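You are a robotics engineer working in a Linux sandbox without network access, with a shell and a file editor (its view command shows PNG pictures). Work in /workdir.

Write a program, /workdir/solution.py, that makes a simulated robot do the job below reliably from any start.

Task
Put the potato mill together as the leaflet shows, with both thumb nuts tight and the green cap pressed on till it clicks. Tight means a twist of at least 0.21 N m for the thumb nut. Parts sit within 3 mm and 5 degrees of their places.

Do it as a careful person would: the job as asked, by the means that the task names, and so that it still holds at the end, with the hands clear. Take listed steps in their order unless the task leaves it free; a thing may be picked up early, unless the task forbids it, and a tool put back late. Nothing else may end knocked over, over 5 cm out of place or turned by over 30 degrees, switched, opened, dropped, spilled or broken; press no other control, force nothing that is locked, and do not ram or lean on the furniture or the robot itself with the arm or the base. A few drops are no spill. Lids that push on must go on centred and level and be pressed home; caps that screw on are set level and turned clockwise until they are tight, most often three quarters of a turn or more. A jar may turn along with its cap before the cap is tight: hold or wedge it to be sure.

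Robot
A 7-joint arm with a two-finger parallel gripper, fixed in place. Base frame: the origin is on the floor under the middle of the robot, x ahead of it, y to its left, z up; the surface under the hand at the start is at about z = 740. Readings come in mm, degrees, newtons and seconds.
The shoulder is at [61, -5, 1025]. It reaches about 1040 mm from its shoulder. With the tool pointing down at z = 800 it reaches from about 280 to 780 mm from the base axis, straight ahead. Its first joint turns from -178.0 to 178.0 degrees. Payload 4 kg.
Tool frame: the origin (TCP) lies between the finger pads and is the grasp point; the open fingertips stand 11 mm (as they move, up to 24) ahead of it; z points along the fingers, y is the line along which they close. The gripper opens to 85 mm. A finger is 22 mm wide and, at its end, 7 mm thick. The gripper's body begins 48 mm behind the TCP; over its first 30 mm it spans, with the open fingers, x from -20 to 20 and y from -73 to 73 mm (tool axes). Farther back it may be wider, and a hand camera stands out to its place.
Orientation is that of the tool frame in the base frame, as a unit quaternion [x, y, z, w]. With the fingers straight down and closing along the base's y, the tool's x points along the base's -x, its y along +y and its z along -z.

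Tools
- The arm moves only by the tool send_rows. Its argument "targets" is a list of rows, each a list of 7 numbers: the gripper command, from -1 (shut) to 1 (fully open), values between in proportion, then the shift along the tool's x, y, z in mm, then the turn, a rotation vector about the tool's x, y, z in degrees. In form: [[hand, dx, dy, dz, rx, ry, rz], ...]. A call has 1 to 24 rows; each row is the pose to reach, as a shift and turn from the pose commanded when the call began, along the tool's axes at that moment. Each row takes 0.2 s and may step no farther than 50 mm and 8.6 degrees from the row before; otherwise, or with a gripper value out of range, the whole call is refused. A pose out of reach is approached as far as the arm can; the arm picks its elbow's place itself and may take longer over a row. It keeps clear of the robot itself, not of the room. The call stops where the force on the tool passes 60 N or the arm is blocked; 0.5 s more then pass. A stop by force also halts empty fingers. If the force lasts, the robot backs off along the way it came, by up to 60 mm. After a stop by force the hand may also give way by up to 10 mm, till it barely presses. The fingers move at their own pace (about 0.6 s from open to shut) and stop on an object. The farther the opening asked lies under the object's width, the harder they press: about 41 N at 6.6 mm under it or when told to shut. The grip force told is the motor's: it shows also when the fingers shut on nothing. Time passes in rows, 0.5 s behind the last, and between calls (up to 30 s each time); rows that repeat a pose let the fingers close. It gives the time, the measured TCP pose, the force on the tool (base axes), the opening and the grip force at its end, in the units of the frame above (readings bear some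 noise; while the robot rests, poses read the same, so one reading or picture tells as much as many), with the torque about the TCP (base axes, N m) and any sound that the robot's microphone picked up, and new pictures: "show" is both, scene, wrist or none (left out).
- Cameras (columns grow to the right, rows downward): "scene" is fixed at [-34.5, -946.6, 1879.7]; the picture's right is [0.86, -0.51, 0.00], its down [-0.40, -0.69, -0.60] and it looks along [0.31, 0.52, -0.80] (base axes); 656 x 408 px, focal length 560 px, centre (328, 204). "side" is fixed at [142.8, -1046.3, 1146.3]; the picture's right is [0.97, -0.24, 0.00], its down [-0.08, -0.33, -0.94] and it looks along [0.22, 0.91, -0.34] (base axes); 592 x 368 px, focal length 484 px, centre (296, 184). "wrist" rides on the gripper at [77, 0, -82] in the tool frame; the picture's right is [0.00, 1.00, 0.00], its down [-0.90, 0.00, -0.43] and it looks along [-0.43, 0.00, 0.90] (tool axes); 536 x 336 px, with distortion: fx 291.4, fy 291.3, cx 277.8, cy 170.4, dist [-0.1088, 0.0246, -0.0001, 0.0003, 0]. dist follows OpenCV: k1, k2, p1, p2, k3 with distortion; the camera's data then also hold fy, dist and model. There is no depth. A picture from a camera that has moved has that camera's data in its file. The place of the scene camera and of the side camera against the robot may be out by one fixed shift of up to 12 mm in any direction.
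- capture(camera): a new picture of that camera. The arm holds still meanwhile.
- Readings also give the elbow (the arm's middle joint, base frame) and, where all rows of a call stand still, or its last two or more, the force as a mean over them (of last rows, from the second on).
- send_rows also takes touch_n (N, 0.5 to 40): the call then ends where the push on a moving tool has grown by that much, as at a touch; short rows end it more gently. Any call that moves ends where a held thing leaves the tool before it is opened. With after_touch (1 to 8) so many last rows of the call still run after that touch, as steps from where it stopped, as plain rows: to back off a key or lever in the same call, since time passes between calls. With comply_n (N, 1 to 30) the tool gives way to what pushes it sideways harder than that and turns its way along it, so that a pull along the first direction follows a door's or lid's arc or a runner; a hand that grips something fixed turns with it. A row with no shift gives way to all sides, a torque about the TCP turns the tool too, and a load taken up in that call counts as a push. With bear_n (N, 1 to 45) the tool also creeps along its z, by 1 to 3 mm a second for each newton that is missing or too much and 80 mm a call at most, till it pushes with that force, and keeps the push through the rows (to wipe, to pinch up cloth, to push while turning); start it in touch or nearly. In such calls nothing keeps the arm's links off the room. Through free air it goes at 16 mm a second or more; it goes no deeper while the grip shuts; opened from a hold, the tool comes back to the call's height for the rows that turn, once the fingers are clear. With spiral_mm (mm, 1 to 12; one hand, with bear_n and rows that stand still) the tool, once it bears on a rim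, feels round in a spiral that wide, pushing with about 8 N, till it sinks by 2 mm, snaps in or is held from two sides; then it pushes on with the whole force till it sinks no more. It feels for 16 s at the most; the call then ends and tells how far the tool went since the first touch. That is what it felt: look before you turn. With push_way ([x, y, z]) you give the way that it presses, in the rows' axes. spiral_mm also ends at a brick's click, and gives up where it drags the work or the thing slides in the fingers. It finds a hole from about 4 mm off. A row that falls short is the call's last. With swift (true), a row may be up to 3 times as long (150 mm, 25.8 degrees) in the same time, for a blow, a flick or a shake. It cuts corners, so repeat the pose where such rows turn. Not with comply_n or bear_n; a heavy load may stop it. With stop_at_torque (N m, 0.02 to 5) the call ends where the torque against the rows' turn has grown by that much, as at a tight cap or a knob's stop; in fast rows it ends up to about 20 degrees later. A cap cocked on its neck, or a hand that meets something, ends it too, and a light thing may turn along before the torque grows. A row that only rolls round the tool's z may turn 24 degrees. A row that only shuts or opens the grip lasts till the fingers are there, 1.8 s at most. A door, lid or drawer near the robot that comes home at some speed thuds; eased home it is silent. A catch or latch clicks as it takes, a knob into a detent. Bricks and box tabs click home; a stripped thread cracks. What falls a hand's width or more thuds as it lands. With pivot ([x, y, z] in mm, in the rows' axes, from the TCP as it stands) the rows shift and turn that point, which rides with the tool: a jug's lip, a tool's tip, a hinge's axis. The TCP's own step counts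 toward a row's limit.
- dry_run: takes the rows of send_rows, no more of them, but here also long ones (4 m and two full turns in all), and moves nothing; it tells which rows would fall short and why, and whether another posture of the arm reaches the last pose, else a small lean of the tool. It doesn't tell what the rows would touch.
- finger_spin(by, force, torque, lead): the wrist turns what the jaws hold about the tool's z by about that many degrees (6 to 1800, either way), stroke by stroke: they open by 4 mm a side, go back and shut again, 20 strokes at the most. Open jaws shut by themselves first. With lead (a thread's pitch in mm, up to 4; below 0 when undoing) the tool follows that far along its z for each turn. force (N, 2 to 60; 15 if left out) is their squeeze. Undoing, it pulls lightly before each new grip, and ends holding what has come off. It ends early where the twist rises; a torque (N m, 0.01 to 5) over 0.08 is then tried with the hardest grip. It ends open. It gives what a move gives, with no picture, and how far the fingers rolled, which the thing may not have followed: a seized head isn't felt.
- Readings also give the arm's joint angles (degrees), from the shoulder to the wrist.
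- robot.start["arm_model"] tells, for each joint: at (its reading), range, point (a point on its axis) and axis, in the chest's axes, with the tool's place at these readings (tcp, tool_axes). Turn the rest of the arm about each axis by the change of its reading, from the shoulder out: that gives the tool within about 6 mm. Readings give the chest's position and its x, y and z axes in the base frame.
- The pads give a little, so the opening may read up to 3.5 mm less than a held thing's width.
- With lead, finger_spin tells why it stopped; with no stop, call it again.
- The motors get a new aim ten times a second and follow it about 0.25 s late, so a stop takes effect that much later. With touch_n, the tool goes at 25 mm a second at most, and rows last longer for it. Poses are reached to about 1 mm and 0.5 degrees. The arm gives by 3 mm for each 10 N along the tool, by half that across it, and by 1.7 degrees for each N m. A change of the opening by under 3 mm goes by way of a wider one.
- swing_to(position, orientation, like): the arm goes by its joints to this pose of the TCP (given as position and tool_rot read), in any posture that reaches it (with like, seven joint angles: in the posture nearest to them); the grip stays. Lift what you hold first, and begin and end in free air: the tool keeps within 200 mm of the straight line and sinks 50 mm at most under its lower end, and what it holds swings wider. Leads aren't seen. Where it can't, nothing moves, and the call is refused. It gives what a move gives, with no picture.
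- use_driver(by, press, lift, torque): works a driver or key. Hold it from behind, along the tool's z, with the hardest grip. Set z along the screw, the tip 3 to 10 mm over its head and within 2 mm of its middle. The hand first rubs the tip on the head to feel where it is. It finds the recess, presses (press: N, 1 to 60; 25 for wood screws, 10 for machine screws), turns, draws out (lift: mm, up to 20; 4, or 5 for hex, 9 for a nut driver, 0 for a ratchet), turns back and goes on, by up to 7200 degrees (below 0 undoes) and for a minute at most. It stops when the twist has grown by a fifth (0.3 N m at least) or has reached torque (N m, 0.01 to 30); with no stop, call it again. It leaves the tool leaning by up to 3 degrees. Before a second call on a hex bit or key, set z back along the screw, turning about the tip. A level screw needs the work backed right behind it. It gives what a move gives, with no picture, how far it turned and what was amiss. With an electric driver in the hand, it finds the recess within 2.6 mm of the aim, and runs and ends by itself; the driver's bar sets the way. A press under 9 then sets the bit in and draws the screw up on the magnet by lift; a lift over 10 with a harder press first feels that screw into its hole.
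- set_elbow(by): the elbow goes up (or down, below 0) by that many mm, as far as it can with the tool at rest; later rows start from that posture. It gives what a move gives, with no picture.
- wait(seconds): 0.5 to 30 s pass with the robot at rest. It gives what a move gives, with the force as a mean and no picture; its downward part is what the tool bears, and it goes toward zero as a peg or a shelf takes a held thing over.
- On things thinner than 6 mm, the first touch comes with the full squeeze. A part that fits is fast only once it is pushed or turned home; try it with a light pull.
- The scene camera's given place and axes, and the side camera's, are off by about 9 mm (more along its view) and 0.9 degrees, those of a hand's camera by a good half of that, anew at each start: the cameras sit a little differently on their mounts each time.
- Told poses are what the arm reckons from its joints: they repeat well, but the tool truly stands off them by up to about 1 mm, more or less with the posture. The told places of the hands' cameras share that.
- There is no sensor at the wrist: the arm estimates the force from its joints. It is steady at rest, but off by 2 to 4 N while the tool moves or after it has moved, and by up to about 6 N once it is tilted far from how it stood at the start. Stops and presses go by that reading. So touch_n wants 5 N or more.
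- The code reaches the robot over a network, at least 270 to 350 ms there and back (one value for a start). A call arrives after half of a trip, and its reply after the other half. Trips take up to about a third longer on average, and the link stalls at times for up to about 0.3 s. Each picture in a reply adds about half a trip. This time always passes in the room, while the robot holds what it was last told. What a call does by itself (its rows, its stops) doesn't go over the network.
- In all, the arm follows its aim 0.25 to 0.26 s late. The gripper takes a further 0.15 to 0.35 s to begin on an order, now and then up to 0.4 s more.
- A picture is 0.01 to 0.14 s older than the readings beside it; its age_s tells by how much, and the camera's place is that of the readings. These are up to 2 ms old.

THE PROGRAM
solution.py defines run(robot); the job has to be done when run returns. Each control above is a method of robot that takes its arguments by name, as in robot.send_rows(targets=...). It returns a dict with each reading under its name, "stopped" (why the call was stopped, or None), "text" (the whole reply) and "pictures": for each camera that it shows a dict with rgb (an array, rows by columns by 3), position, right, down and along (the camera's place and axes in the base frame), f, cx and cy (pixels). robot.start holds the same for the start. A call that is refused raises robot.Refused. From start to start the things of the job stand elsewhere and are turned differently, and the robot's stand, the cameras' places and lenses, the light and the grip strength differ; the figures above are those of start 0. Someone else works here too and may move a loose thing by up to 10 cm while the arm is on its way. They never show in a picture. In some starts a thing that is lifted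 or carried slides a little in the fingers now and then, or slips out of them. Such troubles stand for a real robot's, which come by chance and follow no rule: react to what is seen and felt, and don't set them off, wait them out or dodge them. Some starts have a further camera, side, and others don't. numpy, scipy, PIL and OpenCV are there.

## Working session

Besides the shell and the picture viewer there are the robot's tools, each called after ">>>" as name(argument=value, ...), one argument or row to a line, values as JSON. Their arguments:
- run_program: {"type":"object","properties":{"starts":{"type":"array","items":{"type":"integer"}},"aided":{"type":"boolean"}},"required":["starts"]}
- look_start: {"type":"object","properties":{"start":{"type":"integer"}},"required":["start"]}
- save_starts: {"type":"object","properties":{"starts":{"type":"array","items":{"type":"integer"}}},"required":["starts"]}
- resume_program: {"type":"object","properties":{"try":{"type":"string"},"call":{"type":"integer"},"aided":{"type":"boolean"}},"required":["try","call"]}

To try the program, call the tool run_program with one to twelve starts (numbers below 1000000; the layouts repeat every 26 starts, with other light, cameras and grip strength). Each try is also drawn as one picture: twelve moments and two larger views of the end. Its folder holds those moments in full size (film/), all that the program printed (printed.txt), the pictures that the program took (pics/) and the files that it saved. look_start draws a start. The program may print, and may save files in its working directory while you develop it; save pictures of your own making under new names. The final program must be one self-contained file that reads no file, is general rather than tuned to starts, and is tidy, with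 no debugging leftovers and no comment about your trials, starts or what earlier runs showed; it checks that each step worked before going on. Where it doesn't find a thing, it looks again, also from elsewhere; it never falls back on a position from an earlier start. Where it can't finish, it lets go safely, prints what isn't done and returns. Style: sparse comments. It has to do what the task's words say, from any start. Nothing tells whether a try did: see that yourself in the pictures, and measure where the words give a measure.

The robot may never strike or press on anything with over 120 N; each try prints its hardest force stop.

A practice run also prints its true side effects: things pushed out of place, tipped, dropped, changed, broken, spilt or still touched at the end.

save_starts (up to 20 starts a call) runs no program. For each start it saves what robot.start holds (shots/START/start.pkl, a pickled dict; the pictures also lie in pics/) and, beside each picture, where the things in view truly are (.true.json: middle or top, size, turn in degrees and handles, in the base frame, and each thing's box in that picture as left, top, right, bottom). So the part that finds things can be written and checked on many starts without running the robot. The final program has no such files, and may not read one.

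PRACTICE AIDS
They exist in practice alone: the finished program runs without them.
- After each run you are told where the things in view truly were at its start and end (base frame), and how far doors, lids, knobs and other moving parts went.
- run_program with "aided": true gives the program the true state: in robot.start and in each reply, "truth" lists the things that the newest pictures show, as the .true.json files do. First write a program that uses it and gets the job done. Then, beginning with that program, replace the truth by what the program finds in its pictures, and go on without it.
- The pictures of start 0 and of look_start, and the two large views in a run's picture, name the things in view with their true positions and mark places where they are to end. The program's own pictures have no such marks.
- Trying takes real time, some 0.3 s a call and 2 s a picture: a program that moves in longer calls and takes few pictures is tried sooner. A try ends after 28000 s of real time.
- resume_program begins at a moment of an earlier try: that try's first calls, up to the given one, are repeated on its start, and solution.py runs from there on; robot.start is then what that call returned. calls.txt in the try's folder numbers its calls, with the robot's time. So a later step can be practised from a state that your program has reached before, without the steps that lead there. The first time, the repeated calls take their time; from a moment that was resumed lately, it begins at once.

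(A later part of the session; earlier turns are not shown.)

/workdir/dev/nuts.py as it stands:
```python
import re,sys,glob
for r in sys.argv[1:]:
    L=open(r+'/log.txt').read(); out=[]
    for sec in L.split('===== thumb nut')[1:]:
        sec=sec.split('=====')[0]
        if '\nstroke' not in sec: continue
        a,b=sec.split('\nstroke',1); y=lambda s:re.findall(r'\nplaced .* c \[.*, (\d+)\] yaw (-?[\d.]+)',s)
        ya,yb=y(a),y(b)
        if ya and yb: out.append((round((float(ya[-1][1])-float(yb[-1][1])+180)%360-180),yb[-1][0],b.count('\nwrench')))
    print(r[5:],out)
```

>>> run_program(
  starts=[52,53,54,55,56,57,58,59,60,61,62,63],
)

```text
start 52: the program ran to its end; ended at 982 s after 423 calls; force stops 0; side effects: none; picture: runs/027_start52/film.png
truly, at the start (base frame, mm): mill base middle [440.0, -166.0, 821.0], turned -85.0 degrees; catch bowl middle [285.0, 186.0, 766.0], turned -26.0 degrees; mill hopper middle [505.0, 189.0, 766.0], turned -161.0 degrees; sieve disc middle [246.0, -359.0, 749.0], turned 101.0 degrees; paddle spindle middle [222.0, -105.0, 788.0], turned 73.0 degrees; brass collar middle [418.0, -561.0, 752.0], turned -116.0 degrees; black sleeve middle [570.0, -433.0, 770.0], turned -127.0 degrees; cream sleeve middle [572.0, -205.0, 766.0], turned -85.0 degrees; black sleeve middle [331.0, -244.0, 770.0], turned -90.0 degrees; cream sleeve middle [555.0, -277.0, 766.0], turned 80.0 degrees; bridge bar middle [279.0, -95.0, 746.0], turned -89.0 degrees; mill crank middle [313.0, -484.0, 765.0], turned -156.0 degrees; thumb nut middle [339.0, -552.0, 747.0], turned -86.0 degrees; thumb nut middle [588.0, -518.0, 747.0], turned 164.0 degrees; end cap middle [375.0, -381.0, 749.0], turned 49.0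 degrees; parts stand middle [477.0, -415.0, 756.0], turned -90.0 degrees
truly, at the end (base frame, mm): mill base middle [440.0, -166.0, 821.0], turned -85.0 degrees; catch bowl middle [440.0, -165.0, 784.0], turned -53.0 degrees; mill hopper middle [439.0, -165.0, 844.0], turned 95.0 degrees; sieve disc middle [440.0, -166.0, 831.0], turned 134.0 degrees; paddle spindle middle [440.0, -165.0, 872.0], turned 95.0 degrees; brass collar middle [440.0, -165.0, 865.0], turned -96.0 degrees; black sleeve middle [448.0, -259.0, 788.0], turned -115.0 degrees; cream sleeve middle [448.0, -259.0, 852.0], turned -96.0 degrees; black sleeve middle [432.0, -73.0, 788.0], turned -52.0 degrees; cream sleeve middle [432.0, -72.0, 852.0], turned 27.0 degrees; bridge bar middle [439.0, -166.0, 884.0], turned -85.0 degrees; mill crank middle [440.0, -163.0, 919.0], turned 95.0 degrees; thumb nut middle [432.0, -72.0, 897.0], turned -96.0 degrees; thumb nut middle [448.0, -260.0, 897.0], turned 78.0 degrees; end cap middle [440.0, -164.0, 918.0], turned 72.0 degrees; leaflet middle [709.0, -142.0, 873.0], turned -88.0 degrees
done

start 53: the program ran to its end; ended at 1758 s after 652 calls; force stops 0; side effects: none; picture: runs/027_start53/film.png
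truly, at the start (base frame, mm): mill base middle [55.0, 479.0, 821.0], turned -21.0 degrees; catch bowl middle [-178.0, 339.0, 766.0], turned -93.0 degrees; mill hopper middle [-252.0, 534.0, 766.0], turned -24.0 degrees; sieve disc middle [307.0, 342.0, 749.0], turned -4.0 degrees; paddle spindle middle [147.0, 306.0, 799.0], turned -82.0 degrees; brass collar middle [236.0, 534.0, 752.0], turned 71.0 degrees; black sleeve middle [228.0, 319.0, 770.0], turned -84.0 degrees; cream sleeve middle [439.0, 372.0, 766.0], turned -124.0 degrees; black sleeve middle [395.0, 310.0, 770.0], turned -165.0 degrees; cream sleeve middle [481.0, 531.0, 776.0], turned 54.0 degrees; bridge bar middle [89.0, 308.0, 746.0], turned 1.0 degrees; mill crank middle [393.0, 439.0, 765.0], turned 4.0 degrees; thumb nut middle [520.0, 338.0, 747.0], turned 104.0 degrees; thumb nut middle [496.0, 421.0, 747.0], turned -5.0 degrees; end cap middle [-88.0, 293.0, 749.0], turned 179.0 degrees; parts stand middle [391.0, 563.0, 756.0], turned -1.0 degrees
truly, at the end (base frame, mm): mill base middle [40.0, 503.0, 821.0], turned -31.0 degrees; catch bowl middle [41.0, 502.0, 784.0], turned -78.0 degrees; mill hopper middle [40.0, 503.0, 844.0], turned -31.0 degrees; sieve disc middle [40.0, 502.0, 831.0], turned -6.0 degrees; paddle spindle middle [40.0, 502.0, 872.0], turned -30.0 degrees; brass collar middle [39.0, 502.0, 865.0], turned 73.0 degrees; black sleeve middle [121.0, 455.0, 788.0], turned -80.0 degrees; cream sleeve middle [-40.0, 550.0, 852.0], turned -33.0 degrees; black sleeve middle [-40.0, 551.0, 788.0], turned -100.0 degrees; cream sleeve middle [121.0, 455.0, 852.0], turned 129.0 degrees; bridge bar middle [41.0, 502.0, 884.0], turned 149.0 degrees; mill crank middle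 [393.0, 439.0, 765.0], turned 4.0 degrees; thumb nut middle [-41.0, 551.0, 897.0], turned 147.0 degrees; thumb nut middle [496.0, 421.0, 747.0], turned -5.0 degrees; end cap middle [-88.0, 293.0, 749.0], turned 179.0 degrees; leaflet middle [120.0, 753.0, 873.0], turned 3.0 degrees
failed it is not tight on the bridge

start 54: the program ran to its end; ended at 1368 s after 528 calls; force stops 0; side effects: none; picture: runs/027_start54/film.png
truly, at the start (base frame, mm): mill base middle [565.0, 458.0, 821.0], turned -97.0 degrees; catch bowl middle [384.0, 765.0, 766.0], turned -84.0 degrees; mill hopper middle [572.0, 761.0, 766.0], turned -68.0 degrees; sieve disc middle [370.0, 285.0, 749.0], turned -53.0 degrees; paddle spindle middle [400.0, 556.0, 753.0], turned 177.0 degrees; brass collar middle [594.0, 44.0, 752.0], turned 61.0 degrees; black sleeve middle [820.0, 185.0, 770.0], turned -60.0 degrees; cream sleeve middle [546.0, 123.0, 776.0], turned 139.0 degrees; black sleeve middle [344.0, 81.0, 770.0], turned -15.0 degrees; cream sleeve middle [691.0, 209.0, 766.0], turned -24.0 degrees; bridge bar middle [396.0, 485.0, 746.0], turned -67.0 degrees; mill crank middle [438.0, 132.0, 765.0], turned -128.0 degrees; thumb nut middle [347.0, 128.0, 747.0], turned -106.0 degrees; thumb nut middle [307.0, 37.0, 747.0], turned 7.0 degrees; end cap middle [304.0, 502.0, 749.0], turned 21.0 degrees; parts stand middle [567.0, 196.0, 756.0], turned -92.0 degrees
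truly, at the end (base frame, mm): mill base middle [565.0, 458.0, 821.0], turned -97.0 degrees; catch bowl middle [564.0, 458.0, 784.0], turned -137.0 degrees; mill hopper middle [566.0, 457.0, 844.0], turned -98.0 degrees; sieve disc middle [565.0, 457.0, 831.0], turned -77.0 degrees; paddle spindle middle [564.0, 457.0, 872.0], turned 82.0 degrees; brass collar middle [564.0, 457.0, 865.0], turned 126.0 degrees; black sleeve middle [553.0, 365.0, 788.0], turned -54.0 degrees; cream sleeve middle [553.0, 365.0, 852.0], turned -169.0 degrees; black sleeve middle [577.0, 550.0, 788.0], turned -180.0 degrees; cream sleeve middle [577.0, 551.0, 852.0], turned -16.0 degrees; bridge bar middle [564.0, 458.0, 884.0], turned 83.0 degrees; mill crank middle [565.0, 456.0, 919.0], turned -98.0 degrees; thumb nut middle [553.0, 365.0, 897.0], turned -56.0 degrees; thumb nut middle [577.0, 551.0, 897.0], turned -98.0 degrees; end cap middle [564.0, 457.0, 919.0], turned 14.0 degrees; leaflet middle [809.0, 455.0, 873.0], turned -90.0 degrees
done

start 55: the program ran to its end; ended at 1800 s after 656 calls; force stops 0; side effects: none; picture: runs/027_start55/film.png
truly, at the start (base frame, mm): mill base middle [262.0, 555.0, 821.0], turned -96.0 degrees; catch bowl middle [-82.0, 358.0, 766.0], turned 165.0 degrees; mill hopper middle [-152.0, 588.0, 766.0], turned -178.0 degrees; sieve disc middle [378.0, 352.0, 749.0], turned 59.0 degrees; paddle spindle middle [80.0, 583.0, 788.0], turned -95.0 degrees; brass collar middle [582.0, 415.0, 752.0], turned -33.0 degrees; black sleeve middle [250.0, 375.0, 770.0], turned -157.0 degrees; cream sleeve middle [461.0, 576.0, 776.0], turned 17.0 degrees; black sleeve middle [381.0, 677.0, 770.0], turned -124.0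 degrees; cream sleeve middle [512.0, 660.0, 766.0], turned -159.0 degrees; bridge bar middle [113.0, 394.0, 746.0], turned 70.0 degrees; mill crank middle [509.0, 353.0, 765.0], turned 105.0 degrees; thumb nut middle [480.0, 453.0, 747.0], turned -177.0 degrees; thumb nut middle [599.0, 352.0, 747.0], turned 97.0 degrees; end cap middle [27.0, 473.0, 749.0], turned 67.0 degrees; parts stand middle [462.0, 565.0, 756.0], turned 0.0 degrees
truly, at the end (base frame, mm): mill base middle [253.0, 598.0, 821.0], turned -103.0 degrees; catch bowl middle [253.0, 597.0, 784.0], turned 108.0 degrees; mill hopper middle [253.0, 598.0, 844.0], turned 77.0 degrees; sieve disc middle [252.0, 597.0, 831.0], turned 85.0 degrees; paddle spindle middle [252.0, 597.0, 872.0], turned -103.0 degrees; brass collar middle [251.0, 597.0, 865.0], turned -30.0 degrees; black sleeve middle [232.0, 506.0, 788.0], turned -140.0 degrees; cream sleeve middle [273.0, 689.0, 852.0], turned -8.0 degrees; black sleeve middle [274.0, 689.0, 788.0], turned -140.0 degrees; cream sleeve middle [232.0, 505.0, 852.0], turned -126.0 degrees; bridge bar middle [253.0, 597.0, 884.0], turned 77.0 degrees; mill crank middle [509.0, 353.0, 765.0], turned 105.0 degrees; thumb nut middle [274.0, 689.0, 897.0], turned 114.0 degrees; thumb nut middle [599.0, 352.0, 747.0], turned 97.0 degrees; end cap middle [27.0, 473.0, 749.0], turned 67.0 degrees; leaflet middle [244.0, 823.0, 873.0], turned -1.0 degrees
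failed it is not tight on the bridge

start 56: the program ran to its end; ended at 1049 s after 442 calls; force stops 0; side effects: none; picture: runs/027_start56/film.png
truly, at the start (base frame, mm): mill base middle [416.0, 333.0, 821.0], turned -39.0 degrees; catch bowl middle [103.0, 405.0, 766.0], turned -58.0 degrees; mill hopper middle [188.0, 597.0, 766.0], turned 137.0 degrees; sieve disc middle [395.0, 115.0, 749.0], turned 143.0 degrees; paddle spindle middle [294.0, 226.0, 799.0], turned -139.0 degrees; brass collar middle [507.0, 117.0, 752.0], turned 128.0 degrees; black sleeve middle [250.0, 336.0, 770.0], turned -63.0 degrees; cream sleeve middle [522.0, 407.0, 766.0], turned 20.0 degrees; black sleeve middle [777.0, 272.0, 770.0], turned -147.0 degrees; cream sleeve middle [612.0, -12.0, 766.0], turned -132.0 degrees; bridge bar middle [262.0, 256.0, 746.0], turned -45.0 degrees; mill crank middle [821.0, 176.0, 765.0], turned -126.0 degrees; thumb nut middle [503.0, -39.0, 747.0], turned -53.0 degrees; thumb nut middle [609.0, 63.0, 747.0], turned -124.0 degrees; end cap middle [360.0, 533.0, 749.0], turned 63.0 degrees; parts stand middle [631.0, 186.0, 756.0], turned -45.0 degrees
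truly, at the end (base frame, mm): mill base middle [415.0, 332.0, 821.0], turned -39.0 degrees; catch bowl middle [414.0, 333.0, 784.0], turned -173.0 degrees; mill hopper middle [414.0, 332.0, 844.0], turned 141.0 degrees; sieve disc middle [415.0, 332.0, 831.0], turned 180.0 degrees; paddle spindle middle [414.0, 333.0, 872.0], turned 142.0 degrees; brass collar middle [414.0, 332.0, 865.0], turned 178.0 degrees; black sleeve middle [341.0, 391.0, 788.0], turned -63.0 degrees; cream sleeve middle [489.0, 273.0, 852.0], turned 11.0 degrees; black sleeve middle [489.0, 274.0, 788.0], turned -91.0 degrees; cream sleeve middle [342.0, 391.0, 852.0], turned -79.0 degrees; bridge bar middle [415.0, 333.0, 884.0], turned 141.0 degrees; mill crank middle [413.0, 335.0, 919.0], turned 142.0 degrees; thumb nut middle [489.0, 274.0, 897.0], turned -154.0 degrees; thumb nut middle [342.0, 391.0, 897.0], turned -60.0 degrees; end cap middle [414.0, 334.0, 918.0], turned 25.0 degrees; leaflet middle [598.0, 532.0, 873.0], turned -42.0 degrees
hopper: it is not where it was
done

start 57: the program ran to its end; ended at 1256 s after 517 calls; force stops 0; side effects: none; picture: runs/027_start57/film.png
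truly, at the start (base frame, mm): mill base middle [142.0, 549.0, 821.0], turned 179.0 degrees; catch bowl middle [-110.0, 440.0, 766.0], turned -9.0 degrees; mill hopper middle [-148.0, 687.0, 766.0], turned -118.0 degrees; sieve disc middle [395.0, 380.0, 749.0], turned 0.0 degrees; paddle spindle middle [299.0, 300.0, 788.0], turned -177.0 degrees; brass collar middle [554.0, 391.0, 752.0], turned -65.0 degrees; black sleeve middle [128.0, 325.0, 770.0], turned -8.0 degrees; cream sleeve middle [342.0, 606.0, 776.0], turned -14.0 degrees; black sleeve middle [476.0, 696.0, 770.0], turned -4.0 degrees; cream sleeve middle [595.0, 433.0, 766.0], turned -173.0 degrees; bridge bar middle [207.0, 407.0, 746.0], turned -15.0 degrees; mill crank middle [440.0, 470.0, 765.0], turned -17.0 degrees; thumb nut middle [485.0, 359.0, 747.0], turned -100.0 degrees; thumb nut middle [560.0, 480.0, 747.0], turned -176.0 degrees; end cap middle [176.0, 653.0, 749.0], turned 158.0 degrees; leaflet middle [201.0, 797.0, 873.0], turned -3.0 degrees
truly, at the end (base frame, mm): mill base middle [142.0, 549.0, 821.0], turned 179.0 degrees; catch bowl middle [142.0, 549.0, 784.0], turned -100.0 degrees; mill hopper middle [142.0, 549.0, 844.0], turned 179.0 degrees; sieve disc middle [141.0, 549.0, 831.0], turned 44.0 degrees; paddle spindle middle [141.0, 549.0, 872.0], turned 179.0 degrees; brass collar middle [141.0, 548.0, 865.0], turned -50.0 degrees; black sleeve middle [235.0, 546.0, 788.0], turned 14.0 degrees; cream sleeve middle [235.0, 546.0, 852.0], turned -56.0 degrees; black sleeve middle [48.0, 551.0, 788.0], turned 99.0 degrees; cream sleeve middle [48.0, 551.0, 852.0], turned -85.0 degrees; bridge bar middle [142.0, 549.0, 884.0], turned 179.0 degrees; mill crank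 middle [140.0, 550.0, 919.0], turned 180.0 degrees; thumb nut middle [236.0, 546.0, 897.0], turned -166.0 degrees; thumb nut middle [48.0, 551.0, 897.0], turned -101.0 degrees; end cap middle [140.0, 550.0, 918.0], turned -159.0 degrees; leaflet middle [201.0, 797.0, 873.0], turned -3.0 degrees
done

start 58: the program ran to its end; ended at 1074 s after 449 calls; force stops 0; side effects: none; picture: runs/027_start58/film.png
truly, at the start (base frame, mm): mill base middle [47.0, 468.0, 821.0], turned -9.0 degrees; catch bowl middle [-192.0, 389.0, 766.0], turned -45.0 degrees; mill hopper middle [-302.0, 601.0, 766.0], turned 9.0 degrees; sieve disc middle [270.0, 305.0, 749.0], turned 40.0 degrees; paddle spindle middle [-23.0, 617.0, 788.0], turned -169.0 degrees; brass collar middle [482.0, 428.0, 752.0], turned 15.0 degrees; black sleeve middle [126.0, 599.0, 770.0], turned -132.0 degrees; cream sleeve middle [-17.0, 349.0, 766.0], turned 157.0 degrees; black sleeve middle [252.0, 499.0, 780.0], turned -114.0 degrees; cream sleeve middle [177.0, 598.0, 766.0], turned -67.0 degrees; bridge bar middle [68.0, 292.0, 746.0], turned 176.0 degrees; mill crank middle [416.0, 339.0, 765.0], turned -179.0 degrees; thumb nut middle [417.0, 273.0, 747.0], turned 40.0 degrees; thumb nut middle [223.0, 414.0, 747.0], turned 117.0 degrees; end cap middle [67.0, 620.0, 749.0], turned -77.0 degrees; leaflet middle [45.0, 759.0, 873.0], turned 0.0 degrees
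truly, at the end (base frame, mm): mill base middle [47.0, 468.0, 821.0], turned -9.0 degrees; catch bowl middle [46.0, 469.0, 784.0], turned 7.0 degrees; mill hopper middle [46.0, 468.0, 844.0], turned -9.0 degrees; sieve disc middle [46.0, 469.0, 831.0], turned 60.0 degrees; paddle spindle middle [47.0, 468.0, 872.0], turned 172.0 degrees; brass collar middle [47.0, 468.0, 865.0], turned 37.0 degrees; black sleeve middle [140.0, 454.0, 788.0], turned -61.0 degrees; cream sleeve middle [139.0, 454.0, 852.0], turned -32.0 degrees; black sleeve middle [-47.0, 482.0, 788.0], turned -87.0 degrees; cream sleeve middle [-46.0, 482.0, 852.0], turned 11.0 degrees; bridge bar middle [47.0, 468.0, 884.0], turned 171.0 degrees; mill crank middle [49.0, 467.0, 919.0], turned -8.0 degrees; thumb nut middle [-46.0, 482.0, 897.0], turned 77.0 degrees; thumb nut middle [140.0, 454.0, 897.0], turned 78.0 degrees; end cap middle [48.0, 467.0, 918.0], turned -129.0 degrees; leaflet middle [45.0, 759.0, 873.0], turned 0.0 degrees
done

start 59: the program ran to its end; ended at 1076 s after 448 calls; force stops 0; side effects: none; picture: runs/027_start59/film.png
truly, at the start (base frame, mm): mill base middle [552.0, 346.0, 821.0], turned -45.0 degrees; catch bowl middle [272.0, 451.0, 766.0], turned -165.0 degrees; mill hopper middle [375.0, 606.0, 766.0], turned -53.0 degrees; sieve disc middle [569.0, 110.0, 749.0], turned -154.0 degrees; paddle spindle middle [731.0, 343.0, 788.0], turned -22.0 degrees; brass collar middle [725.0, -79.0, 752.0], turned 134.0 degrees; black sleeve middle [689.0, 130.0, 780.0], turned 52.0 degrees; cream sleeve middle [630.0, 22.0, 766.0], turned 57.0 degrees; black sleeve middle [800.0, 233.0, 770.0], turned -8.0 degrees; cream sleeve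 middle [665.0, -6.0, 766.0], turned 119.0 degrees; bridge bar middle [441.0, 250.0, 746.0], turned 143.0 degrees; mill crank middle [781.0, 1.0, 765.0], turned -142.0 degrees; thumb nut middle [919.0, 124.0, 747.0], turned 113.0 degrees; thumb nut middle [666.0, 66.0, 747.0], turned 139.0 degrees; end cap middle [361.0, 236.0, 749.0], turned -163.0 degrees
truly, at the end (base frame, mm): mill base middle [551.0, 346.0, 821.0], turned -45.0 degrees; catch bowl middle [551.0, 344.0, 784.0], turned 88.0 degrees; mill hopper middle [551.0, 347.0, 844.0], turned -45.0 degrees; sieve disc middle [552.0, 347.0, 831.0], turned -122.0 degrees; paddle spindle middle [552.0, 347.0, 872.0], turned -46.0 degrees; brass collar middle [552.0, 347.0, 865.0], turned 119.0 degrees; black sleeve middle [486.0, 413.0, 788.0], turned 73.0 degrees; cream sleeve middle [617.0, 280.0, 852.0], turned 27.0 degrees; black sleeve middle [617.0, 280.0, 788.0], turned 23.0 degrees; cream sleeve middle [486.0, 413.0, 852.0], turned 103.0 degrees; bridge bar middle [552.0, 346.0, 884.0], turned 135.0 degrees; mill crank middle [551.0, 349.0, 919.0], turned 134.0 degrees; thumb nut middle [618.0, 280.0, 897.0], turned 38.0 degrees; thumb nut middle [485.0, 413.0, 897.0], turned 64.0 degrees; end cap middle [551.0, 347.0, 918.0], turned -161.0 degrees; leaflet middle [745.0, 540.0, 873.0], turned -45.0 degrees
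done

start 60: the program ran to its end; ended at 1325 s after 535 calls; force stops 0; side effects: none; picture: runs/027_start60/film.png
truly, at the start (base frame, mm): mill base middle [180.0, 544.0, 821.0], turned 1.0 degrees; catch bowl middle [-171.0, 373.0, 766.0], turned 58.0 degrees; mill hopper middle [-161.0, 624.0, 766.0], turned -125.0 degrees; sieve disc middle [395.0, 380.0, 749.0], turned 0.0 degrees; paddle spindle middle [272.0, 420.0, 788.0], turned 163.0 degrees; brass collar middle [291.0, 661.0, 752.0], turned 61.0 degrees; black sleeve middle [516.0, 712.0, 770.0], turned 27.0 degrees; cream sleeve middle [365.0, 531.0, 776.0], turned -7.0 degrees; black sleeve middle [430.0, 575.0, 780.0], turned 98.0 degrees; cream sleeve middle [471.0, 360.0, 766.0], turned -96.0 degrees; bridge bar middle [150.0, 374.0, 746.0], turned 13.0 degrees; mill crank middle [413.0, 463.0, 765.0], turned -3.0 degrees; thumb nut middle [609.0, 434.0, 747.0], turned 79.0 degrees; thumb nut middle [520.0, 357.0, 747.0], turned -51.0 degrees; end cap middle [3.0, 395.0, 749.0], turned -104.0 degrees
truly, at the end (base frame, mm): mill base middle [180.0, 544.0, 821.0], turned 1.0 degrees; catch bowl middle [181.0, 543.0, 784.0], turned -47.0 degrees; mill hopper middle [180.0, 545.0, 844.0], turned -179.0 degrees; sieve disc middle [180.0, 545.0, 831.0], turned 69.0 degrees; paddle spindle middle [180.0, 544.0, 872.0], turned -179.0 degrees; brass collar middle [181.0, 544.0, 865.0], turned -12.0 degrees; black sleeve middle [87.0, 543.0, 788.0], turned 125.0 degrees; cream sleeve middle [86.0, 543.0, 852.0], turned -20.0 degrees; black sleeve middle [274.0, 546.0, 788.0], turned 100.0 degrees; cream sleeve middle [274.0, 546.0, 852.0], turned -109.0 degrees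; bridge bar middle [180.0, 544.0, 884.0], turned 1.0 degrees; mill crank middle [182.0, 543.0, 919.0], turned 2.0 degrees; thumb nut middle [86.0, 542.0, 897.0], turned -12.0 degrees; thumb nut middle [274.0, 546.0, 897.0], turned -141.0 degrees; end cap middle [181.0, 544.0, 918.0], turned -120.0 degrees; leaflet middle [214.0, 803.0, 873.0], turned 1.0 degrees
done

start 61: the program ran to its end; ended at 993 s after 443 calls; force stops 0; side effects: none; picture: runs/027_start61/film.png
truly, at the start (base frame, mm): mill base middle [112.0, 601.0, 821.0], turned -5.0 degrees; catch bowl middle [-161.0, 396.0, 766.0], turned 110.0 degrees; mill hopper middle [-164.0, 578.0, 766.0], turned 2.0 degrees; sieve disc middle [370.0, 400.0, 749.0], turned 0.0 degrees; paddle spindle middle [540.0, 509.0, 788.0], turned -153.0 degrees; brass collar middle [146.0, 719.0, 752.0], turned 69.0 degrees; black sleeve middle [289.0, 531.0, 770.0], turned -164.0 degrees; cream sleeve middle [431.0, 556.0, 766.0], turned -66.0 degrees; black sleeve middle [514.0, 770.0, 770.0], turned -128.0 degrees; cream sleeve middle [371.0, 668.0, 776.0], turned 43.0 degrees; bridge bar middle [65.0, 422.0, 746.0], turned -27.0 degrees; mill crank middle [403.0, 514.0, 765.0], turned 2.0 degrees; thumb nut middle [205.0, 433.0, 747.0], turned -115.0 degrees; thumb nut middle [280.0, 407.0, 747.0], turned 49.0 degrees; end cap middle [278.0, 470.0, 749.0], turned -40.0 degrees
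truly, at the end (base frame, mm): mill base middle [112.0, 600.0, 821.0], turned -5.0 degrees; catch bowl middle [114.0, 599.0, 784.0], turned 15.0 degrees; mill hopper middle [112.0, 601.0, 844.0], turned -5.0 degrees; sieve disc middle [111.0, 601.0, 831.0], turned 41.0 degrees; paddle spindle middle [112.0, 601.0, 872.0], turned 176.0 degrees; brass collar middle [112.0, 601.0, 865.0], turned 71.0 degrees; black sleeve middle [18.0, 609.0, 788.0], turned -117.0 degrees; cream sleeve middle [19.0, 608.0, 852.0], turned -11.0 degrees; black sleeve middle [205.0, 592.0, 788.0], turned -42.0 degrees; cream sleeve middle [205.0, 592.0, 852.0], turned -21.0 degrees; bridge bar middle [112.0, 601.0, 884.0], turned 175.0 degrees; mill crank middle [114.0, 601.0, 919.0], turned -4.0 degrees; thumb nut middle [206.0, 592.0, 897.0], turned 148.0 degrees; thumb nut middle [18.0, 608.0, 897.0], turned 116.0 degrees; end cap middle [113.0, 601.0, 918.0], turned -16.0 degrees; leaflet middle [118.0, 866.0, 873.0], turned 0.0 degrees
done

start 62: the program ran to its end; ended at 1180 s after 498 calls; force stops 0; side effects: none; picture: runs/027_start62/film.png
truly, at the start (base frame, mm): mill base middle [191.0, 483.0, 821.0], turned 14.0 degrees; catch bowl middle [-108.0, 314.0, 766.0], turned 118.0 degrees; mill hopper middle [-147.0, 645.0, 766.0], turned -94.0 degrees; sieve disc middle [393.0, 303.0, 749.0], turned -13.0 degrees; paddle spindle middle [319.0, 423.0, 749.0], turned -71.0 degrees; brass collar middle [622.0, 470.0, 752.0], turned -131.0 degrees; black sleeve middle [325.0, 596.0, 749.0], turned 92.0 degrees; cream sleeve middle [434.0, 466.0, 776.0], turned 178.0 degrees; black sleeve middle [264.0, 276.0, 770.0], turned 121.0 degrees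; cream sleeve middle [542.0, 471.0, 776.0], turned 170.0 degrees; bridge bar middle [136.0, 336.0, 746.0], turned -178.0 degrees; mill crank middle [507.0, 417.0, 765.0], turned 5.0 degrees; thumb nut middle [507.0, 281.0, 747.0], turned 155.0 degrees; thumb nut middle [533.0, 344.0, 747.0], turned -111.0 degrees; end cap middle [-161.0, 484.0, 749.0], turned -73.0 degrees
truly, at the end (base frame, mm): mill base middle [191.0, 483.0, 821.0], turned 14.0 degrees; catch bowl middle [192.0, 481.0, 784.0], turned 12.0 degrees; mill hopper middle [191.0, 482.0, 844.0], turned -166.0 degrees; sieve disc middle [190.0, 483.0, 831.0], turned 46.0 degrees; paddle spindle middle [191.0, 483.0, 872.0], turned -166.0 degrees; brass collar middle [191.0, 483.0, 865.0], turned -102.0 degrees; black sleeve middle [99.0, 460.0, 788.0], turned 96.0 degrees; cream sleeve middle [100.0, 461.0, 852.0], turned 116.0 degrees; black sleeve middle [281.0, 505.0, 788.0], turned 142.0 degrees; cream sleeve middle [283.0, 505.0, 852.0], turned 125.0 degrees; bridge bar middle [190.0, 483.0, 884.0], turned -166.0 degrees; mill crank middle [192.0, 484.0, 919.0], turned 14.0 degrees; thumb nut middle [99.0, 460.0, 897.0], turned 66.0 degrees; thumb nut middle [282.0, 505.0, 897.0], turned -143.0 degrees; end cap middle [191.0, 483.0, 918.0], turned -103.0 degrees; leaflet middle [183.0, 729.0, 873.0], turned 2.0 degrees
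done

start 63: the program ran to its end; ended at 1271 s after 553 calls; force stops 2, the hardest at 60 N; side effects: none; picture: runs/027_start63/film.png
truly, at the start (base frame, mm): mill base middle [411.0, -164.0, 821.0], turned -89.0 degrees; catch bowl middle [283.0, 118.0, 766.0], turned -176.0 degrees; mill hopper middle [490.0, 105.0, 766.0], turned -98.0 degrees; sieve disc middle [290.0, -562.0, 749.0], turned -129.0 degrees; paddle spindle middle [352.0, -428.0, 788.0], turned -127.0 degrees; brass collar middle [567.0, -273.0, 752.0], turned -47.0 degrees; black sleeve middle [448.0, -327.0, 780.0], turned -148.0 degrees; cream sleeve middle [233.0, -189.0, 766.0], turned 11.0 degrees; black sleeve middle [577.0, -382.0, 770.0], turned 153.0 degrees; cream sleeve middle [451.0, -547.0, 749.0], turned -9.0 degrees; bridge bar middle [296.0, -156.0, 746.0], turned -84.0 degrees; mill crank middle [238.0, -422.0, 765.0], turned 127.0 degrees; thumb nut middle [216.0, -248.0, 747.0], turned 14.0 degrees; thumb nut middle [627.0, -395.0, 747.0], turned -108.0 degrees; end cap middle [318.0, 9.0, 749.0], turned 4.0 degrees; leaflet middle [711.0, -126.0, 873.0], turned -89.0 degrees
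truly, at the end (base frame, mm): mill base middle [411.0, -164.0, 821.0], turned -90.0 degrees; catch bowl middle [413.0, -164.0, 784.0], turned 140.0 degrees; mill hopper middle [410.0, -164.0, 844.0], turned -90.0 degrees; sieve disc middle [411.0, -165.0, 831.0], turned -114.0 degrees; paddle spindle middle [411.0, -164.0, 872.0], turned -90.0 degrees; brass collar middle [411.0, -164.0, 865.0], turned -32.0 degrees; black sleeve middle [412.0, -259.0, 788.0], turned -164.0 degrees; cream sleeve middle [411.0, -71.0, 852.0], turned -15.0 degrees; black sleeve middle [411.0, -70.0, 788.0], turned 177.0 degrees; cream sleeve middle [412.0, -259.0, 852.0], turned -100.0 degrees; bridge bar middle [411.0, -164.0, 884.0], turned 91.0 degrees; mill crank middle [412.0, -162.0, 919.0], turned 90.0 degrees; thumb nut middle [411.0, -70.0, 897.0], turned -30.0 degrees; thumb nut middle [412.0, -258.0, 897.0], turned -77.0 degrees; end cap middle [411.0, -163.0, 918.0], turned -25.0 degrees; leaflet middle [711.0, -126.0, 873.0], turned -89.0 degrees
hopper: the grip missed it
cream sleeve: it slipped out of the fingers
cream sleeve: the arm was stopped: the force on the tool passed its limit at 60 N (the readings are from after the stop); the commanded pose is now the measured one
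cream sleeve: the arm was stopped: the force on the tool passed its limit at 60 N (the readings are from after the stop); the commanded pose is now the measured one
thumb nut: it slipped out of the fingers
done
```

```bash
cd /workdir; export OMP_NUM_THREADS=1 OPENBLAS_NUM_THREADS=1; python dev/nuts.py runs/027_start*; for s in 53 55; do echo == $s; awk '/===== thumb nut/{f=1} f' runs/027_start$s/log.txt | grep -v '^  #' | cut -c1-200 | head -70; done
```

```text
027_start52 []
027_start53 []
027_start54 []
027_start55 []
027_start56 []
027_start57 []
027_start58 []
027_start59 []
027_start60 []
027_start61 []
027_start62 []
027_start63 []
== 53
===== thumb nut 243 488
plan [('thumb nut', 0, 4)] 0
pick thumb nut lean 0.0 cost 3.83 support 0.79 moved 1.12 
width 28.8 29
in hand 0.8 0.8 shift [-0.09, 0.79, -0.35] turn [0.03, -0.1, 0.0] 
mate [121, 118] [0.45, -0.55, 0.02] [-0.01, -0.08, 0.16] 
in hand 0.79 0.79 shift [0.07, -0.01, 0.01] turn [-0.0, -0.09, 0.0] 
mate [195, 189] [0.16, -0.13, 0.18] [0.0, 0.02, -0.04] 
down left 1.68 rise 12.0 [-0.6, 0.64] [-0.9, -2.7, 7.2]
placed 0.65 [-0.23, -0.34, 0.0] 
stroke 0.0 12 [95.0, 35.26, -8.84, 82.35, 5.69, 62.93, 90.4] [95.0, 35.26, -8.84, 82.35, 5.69, 62.93, -85.6]
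wrench 0.48  -0.06 27.3
wrench 0.48  -0.09 27.0
wrench 0.48  0.02 26.5
wrench 0.48  -0.01 26.7
wrench 0.48  -0.14 26.7
wrench 0.48  -0.01 26.7
wrench 0.48  -0.14 26.8
wrench 0.48  0.05 26.6
wrench 0.48  0.01 26.6
wrench 0.48 stopped in row 5: the torque g -0.01 26.9
wrench 0.48  -0.1 26.5
wrench 0.48  -0.04 26.4
wrench 0.48  0.01 26.3
wrench 0.48 stopped in row 14: the held th -0.22 19.0
wrench 0.48  -0.19 21.5
wrench 0.48  0.03 21.9
wrench 0.24  -0.11 20.3
wrench 0.24  -0.11 20.3
wrench 0.24  -0.12 19.9
wrench 0.24  -0.16 21.5
placed 0.61 [0.32, 0.09, 0.0] 
wrench 0.48  -0.04 22.0
wrench 0.48  -0.26 22.3
wrench 0.48  -0.25 20.6
wrench 0.48  -0.18 19.3
wrench 0.48  -0.17 21.0
wrench 0.48  -0.1 21.8
wrench 0.48  -0.34 21.7
wrench 0.48  0.0 22.0
wrench 0.48  -0.19 20.6
wrench 0.48  -0.15 21.8
wrench 0.48  0.01 20.8
wrench 0.48  -0.14 18.9
wrench 0.48  -0.02 21.8
wrench 0.48  -0.05 20.7
wrench 0.48  -0.24 21.3
wrench 0.48  -0.18 22.2
wrench 0.24  -0.07 21.5
wrench 0.24  0.04 21.2
wrench 0.24  -0.16 21.4
wrench 0.24  -0.02 21.2
placed 0.49 [0.12, -0.01, 0.0] 
wrench 0.48  -0.03 22.4
wrench 0.48  -0.02 20.8
wrench 0.48  -0.03 22.0
wrench 0.48  -0.17 20.5
wrench 0.48  -0.29 22.1
wrench 0.48  -0.22 20.1
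wrench 0.48  -0.32 21.8
wrench 0.48  -0.03 22.0
wrench 0.48  -0.03 22.4
wrench 0.48  -0.15 20.3
wrench 0.48  -0.16 21.1
wrench 0.48  -0.23 22.0
wrench 0.48  -0.21 20.7
wrench 0.48  -0.04 21.6
wrench 0.48  -0.3 21.2
wrench 0.48  -0.17 22.1
wrench 0.24  -0.03 21.7
== 55
===== thumb nut 248 491
plan [('thumb nut', 0, 4)] 0
pick thumb nut lean 0.0 cost 3.85 support 0.75 moved 0.9 
width 29.1 29
in hand 0.73 0.81 shift [0.05, 0.9, 2.1] turn [0.06, 0.05, -0.0] 
mate [128, 115] [0.28, -0.46, 0.01] [-0.04, -0.13, -0.13] 
in hand 0.76 0.76 shift [-0.04, 0.04, 0.01] turn [0.03, 0.04, -0.0] 
mate [212, 198] [-0.05, -0.04, -0.03] [0.0, -0.09, -0.02] 
down left 1.9 rise 12.0 [0.15, 0.38] [0.9, -1.0, 4.0]
placed 0.84 [-0.33, -0.59, 0.0] 
stroke 0.0 12 [71.69, 60.59, 0.0, 30.62, -0.08, 88.81, 88.22] [71.69, 60.59, 0.0, 30.62, -0.08, 88.81, -87.78]
wrench 0.48  -0.17 20.8
wrench 0.48  0.03 20.6
wrench 0.48  -0.13 20.5
wrench 0.48 stopped in row 18: the torque  0.06 20.8
wrench 0.48  0.02 20.6
wrench 0.48  -0.05 20.4
wrench 0.48  -0.13 20.8
wrench 0.48  -0.17 20.9
wrench 0.48 stopped in row 22: the held th 0.04 17.0
wrench 0.48  0.23 16.7
wrench 0.48  0.07 15.8
wrench 0.48  -0.13 16.2
wrench 0.48  -0.25 17.1
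wrench 0.48  -0.04 15.5
wrench 0.48  -0.14 17.5
wrench 0.48  -0.08 14.8
wrench 0.24  -0.09 16.7
wrench 0.24  -0.18 17.1
wrench 0.24  -0.08 16.5
wrench 0.24  -0.05 17.4
placed 0.24 [1.48, 0.86, 0.0] 
wrench 0.48  -0.15 16.3
wrench 0.48  -0.27 14.9
wrench 0.48  -0.2 16.0
wrench 0.48  0.11 11.2
wrench 0.48  -0.14 17.1
wrench 0.48  -0.11 17.4
wrench 0.48  -0.22 16.9
wrench 0.48  0.1 15.8
wrench 0.48  -0.04 15.5
wrench 0.48  -0.22 15.9
wrench 0.48  -0.07 13.4
wrench 0.48  -0.11 16.8
wrench 0.48  -0.11 16.4
wrench 0.48  -0.22 15.5
wrench 0.48  -0.16 11.9
wrench 0.48  -0.04 15.8
wrench 0.24  -0.28 17.3
wrench 0.24  -0.05 16.8
wrench 0.24  -0.13 16.8
wrench 0.24  -0.29 16.3
placed 0.36 [0.15, 0.29, 0.0] 
wrench 0.48  -0.1 11.2
wrench 0.48  -0.2 16.8
wrench 0.48  -0.15 13.2
wrench 0.48  -0.18 15.7
wrench 0.48  -0.26 10.7
wrench 0.48  -0.16 17.2
wrench 0.48  -0.27 17.9
wrench 0.48  -0.23 16.9
wrench 0.48  -0.07 17.1
wrench 0.48  -0.17 17.3
wrench 0.48  -0.27 15.5
wrench 0.48  -0.39 16.9
wrench 0.48  -0.35 17.6
wrench 0.48  -0.18 15.4
wrench 0.48  -0.2 15.2
wrench 0.48  -0.1 16.8
wrench 0.24  -0.22 17.2
```

```bash
cd /workdir; cat src/e_arm.py; sed -n 275,352p src/g_job.py; grep -n "def plan_stroke" -A32 src/d_plan.py
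```

```text
# ---------------------------------------------------------------- moving the arm

SHORT = "out of reach"


class Arm:
    def __init__(self, robot):
        self.robot, self.asked, self.mount, self.bias = robot, 85, np.eye(4), np.zeros(3)
        self.loaded, self.gripped, self.heard = False, 0, ""
        self.note(robot.start)

    def note(self, reply):
        """Takes in a reply's readings and returns why the call was stopped, if it was."""
        self.reply, self.q, self.width = reply, np.array(reply["joint angles"]), reply["gripper_width"]
        self.T = pose(reply["position"] + self.bias, Rotation.from_quat(reply["tool_rot"]).as_matrix())
        self.heard += "".join(line for line in reply["text"].splitlines() if line.startswith("heard"))
        if self.loaded and (self.width < max(1, self.gripped - 6) or "left the tool" in (reply["stopped"] or "")):
            self.loaded = False
            raise Failed("it slipped out of the fingers")
        return reply["stopped"] or (SHORT if SHORT in reply["text"] else None)

    def send(self, path, origin=None, widths=None, **options):
        """Sends poses as rows. `origin` is the pose last commanded, where that is known."""
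        moves = inv(self.T if origin is None else origin) @ path
        rows = [np.r_[np.clip(width / 42.5 - 1, -1, 1), M[:3, 3], turn_of(M[:3, :3])].round(4).tolist()
                for M, width in zip(moves, widths or itertools.repeat(self.asked))]
        try:
            return self.note(self.robot.send_rows(targets=rows, show="none", **options))
        except self.robot.Refused as why:
            raise Failed(f"a move was refused: {why}")

    def move(self, T, step=35, spin=7.5, **options):
        """Goes straight to T, easing in at the end."""
        for _ in range(12):
            path = steps(self.T, T, step, spin)
            if len(path) < 24:
                return self.send(path[:-1] + [between(([self.T] + path)[-2], T, .7), T], **options)
            stopped = self.send(path[:22], **options)
            if stopped:
                return stopped
        return "it makes no headway"

    def set_fingers(self, width):
        self.asked, self.loaded = width, False
        self.send([self.T])

    def check(self, stopped, T):
        if stopped and norm(self.T[:3, 3] - T[:3, 3]) > 10:
            error = Unreached if stopped == SHORT or "robot's body" in stopped else Failed
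            raise error(f"the arm was stopped: {stopped}")

    def go(self, T, step=35):
        self.check(self.move(T, step), T)

    def swing_to(self, T, q):
        """Returns whether the robot found a way."""
        try:
            reply = self.robot.swing_to(position=(T[:3, 3] - self.bias).tolist(), like=q.tolist(),
                                        orientation=Rotation.from_matrix(T[:3, :3]).as_quat().tolist())
            self.check(self.note(reply), T)
        except self.robot.Refused:
            return False
        except Unreached:
            self.move(swung(self.T, SHOULDER, -7 * Z))  # Away from the mast.
            return False
        return True

    def swing(self, T):
        """Goes to T by the joints, in stages if need be."""
        q = posture(T)
        if q is None:
            raise Unreached("a pose is out of reach")
        if not self.swing_to(T, q):
            for P, j in [(forward(j)[2], j) for j in np.linspace(self.q, q, 5)[1:-1]] + [(T, q)]:
                if not self.swing_to(P, j):
                    with contextlib.suppress(*[Unreached] * (P is not T)):
                        self.go(P)

    def travel(self, T, room, load=None):
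        """Goes to T over the top of things, or straight if it is near and the way is clear."""
        def clear(a, b):
            return a is not None and all(room.gap(forward(q)[2], self.width, load) > 18
                                         for q in np.linspace(a, b, 25)[1:-1])

        over = None
        if len(steps(self.T, T, 35, 7.5)) > 4 or room.line_gap(self.T, T, self.width, load) < 8:
            for height in (125, 170, 205, 250, 295, 350):
                up, end = (room.aloft(P, self.width, load, TABLE + height) for P in (self.T, T))
                if posture(end) is None:
                    continue
                over = end
                if clear(posture(up), posture(end)) or height > 290:
                    if up is not self.T and posture(up) is not None:
                        with contextlib.suppress(Unreached):
                            self.go(up, 25 if load else 35)
                    if clear(self.q, posture(end)):
                        break
            self.swing(T if over is None else over)
        if over is not T:
            self.go(T)

    def look(self):
        view = View(self.robot.capture(camera="wrist")["pictures"]["wrist"], self.mount)
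        offset = (view.told @ inv(CAMERA))[:3, 3] - self.T[:3, 3]
        self.bias, self.T = self.bias + offset, shifted(self.T, offset)
        view.blockers = [(fingers(self.width), self.T)]
        return view

    def viewpoint(self, target, eye, twist, room):
        """A tool pose that aims the camera at the target from about `eye`, the last joint near `twist`."""
        def penalty(T):
            return np.inf if room.gap(T, self.width) < 25 or room.overhang(T) > 60 else 0

        options = []
        pulls = [(SHOULDER, pull) for pull in (0, 50, 100, 160, 230, -50, -100)]
        for towards, pull in pulls + [(room.middle, pull) for pull in (80, 160, 240)]:
            at = eye + pull * unit((towards - eye) * [1, 1, 0])
            for roll in range(0, 360, 15):
                T = pose(at, align(Z, target - at) @ rz(roll)) @ inv(CAMERA)
                cost = strain(T) + abs(pull) / 12
                if cost < np.inf:
                    options.append((cost + abs(posture(T)[6] - twist) / 15, T))
        best = cheapest(options, 99, penalty)
        """Finds where the part sits in the fingers now; returns the share of its edges that show there."""
        thing, tool = self.plan.thing, self.arm.T
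        thing.T, across = tool @ self.held, tool[:3, 1]
        ahead, pivot = unit(np.cross(Z, across)), apply(thing.T, self.plan.grip.at)
        down, sag = np.cross(ahead, across), 1 if thing.kind in (BOWL, HOPPER) else .3
        frame, leeway = np.c_[ahead, across, down], [.3 * sag + .15, .7, .4, sag, .25, sag]
        field, doubt = [(view, blurred(edge_field(view), 2))], .004 if thing.kind is SPINDLE else .02
        fits = [self.refit(thing, [view], leeway, frame=frame)]

        def best():
            return max(fits, key=lambda f: share(f[1]) + .08 * (f is fits[0] and sag < 1)
                       - doubt * abs(turn_of(f[0][:3, :3] @ thing.T[:3, :3].T) @ across))

        def consider(poses, span=0):
            if span:
                poses = [T for _, T in scan(thing.shape, poses, field, np.array([down, .15 * ahead]), span, 1)[:2]]
            fits.extend(self.refit(thing, [view], leeway, (3, 2, 1.2), T, frame) for T in poses)

        if share(fits[0][1]) < .85:
            tilted = [swung(thing.T, pivot, a * across) for a in range(-24, 25, 3)]
            consider([shifted(T, 6 * down) for T in tilted], 10)
            consider([shifted(thing.T, d * down) for d in range(2, 15, 2)])
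            if thing.kind is SPINDLE:
                consider(tilted[4:13])
            if thing.kind is BRIDGE:
                consider([thing.T @ pose(R=rz(a)) for a in np.arange(-15, 16, 1.5)], 6)
            if thing.kind in (BOWL, HOPPER):
                consider([swung(T, pivot, a * ahead) for T in tilted for a in (-3, -1.5, 1.5, 3)], 5)
                for T in (thing.T, best()[0]):
                    consider([swung(T, pivot, a * ahead + b * across) for a in range(-3, 4) for b in range(-2, 3)], 3)
        if thing.kind is HOPPER:
            consider([best()[0] @ pose(R=rz(a)) for a in np.arange(-9, 10, .75)], 1)
        T, counts = best()
        log('in hand', share(fits[0][1]), share(counts), 'shift', (inv(tool) @ T - self.held)[:3, 3], 'turn', turn_of((inv(tool) @ T @ inv(self.held))[:3, :3]), error(self, Thing(thing.kind, T)))  # DEV
        if share(counts) > .3:
            thing.T, self.held = T, inv(tool) @ T
        return share(counts)

    def carry(self, T):
        thing = self.plan.thing
        self.arm.travel(T, self.room(thing), Thing(thing.kind, self.held))

    def lay(self, goal):
        """Sets the held part down on the table."""
        arm = self.arm
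        self.carry(shifted(goal @ inv(self.held), 35 * Z))
        self.check_grip(arm.look())
        T = goal @ inv(self.held)
        if not arm.move(shifted(T, 8 * Z), 5, touch_n=10):
            arm.move(shifted(T, -Z), 1.5, touch_n=8)
        self.plan.thing.T = goal
        self.let_go()

    def locate(self, mate, views):
        """Like `refit`, for a part of the mill that something is about to go on."""
        leeway = {BASE: [2, 2, .7, .15, .15, 1], SIEVE: [1, 1, 0, 0, 0, 0], SPINDLE: [1, 1, 0, .7, .7, 4],
                  CRANK: [1, 1, .1, 2, 2, 3]}[mate.kind]
        fits = [self.refit(mate, views, leeway)]
        if mate.kind is CRANK:
            level = pose(mate.T[:3, 3], rz(bearing(mate.T[:3, 0])))
            poses = [level @ pose(R=rz(yaw) @ ry(sag)) for yaw in range(-6, 7, 2) for sag in (0, 2, 4)]
            ranked = scan(mate.shape, poses, [(v, blurred(edge_field(v), 1.5)) for v in views], np.array([X, Y]), 4, .5)
            fits += [self.refit(mate, views, leeway, (2.5, 1.5, 1.2), T) for _, T in ranked[:3]]
        return max(fits, key=lambda f: share(f[1]))

    def aim(self, step, goal, views):
        """Takes a picture of the held part over its place; returns the goal, made exact."""
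        views.append(self.arm.look())
        if self.check_grip(views[-1]) <= .3:
            raise Failed("it does not show in the fingers")
        mate, thing = self.one(step.mate), self.plan.thing
        views[-1].blockers.append((thing.shape, thing.T))
        T, counts = self.locate(mate, views)
        log('mate', counts, (T - mate.T)[:3, 3], turn_of(T[:3, :3] @ mate.T[:3, :3].T), error(self, Thing(mate.kind, T)))  # DEV
        if counts[0] > 60 and share(counts) < .45:
            raise Failed("its place is not where it was")
        if counts[0] > 25 and step.mate is BASE:
            self.move_mill(T)
296:def plan_stroke(nut, room):
297-    """The widest swing of the hand round a nut, as a grip and its tool poses in the tightening sense."""
298-    cloud, options = room.near(nut.T[:3, 3]), []
299-    for grip in nut.kind.grips[:7]:
300-        ring = [nut.T @ pose(R=rz(-a)) @ grip.T for a in range(0, 360, 8)]
301-        costs = np.array([strain(T) if hand_gap(T, grip.open, cloud) > 1.5 else np.inf for T in ring])
302-        stride = 1 if grip.lean else 2
303-        for first, length in itertools.product(range(len(ring)), range(3, 12)):
304-            run = (first + np.arange(stride * length + 1)) % len(ring)
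305-            if costs[run].max() < 5:
306-                options.append((len(run) - abs(grip.lean) / 4 - costs[run].mean(), grip, [ring[i] for i in run[::stride]]))
307-    if not options:
308-        raise Failed("the hand has no room to turn it")
309-    return max(options, key=lambda o: o[0])[1:]
```

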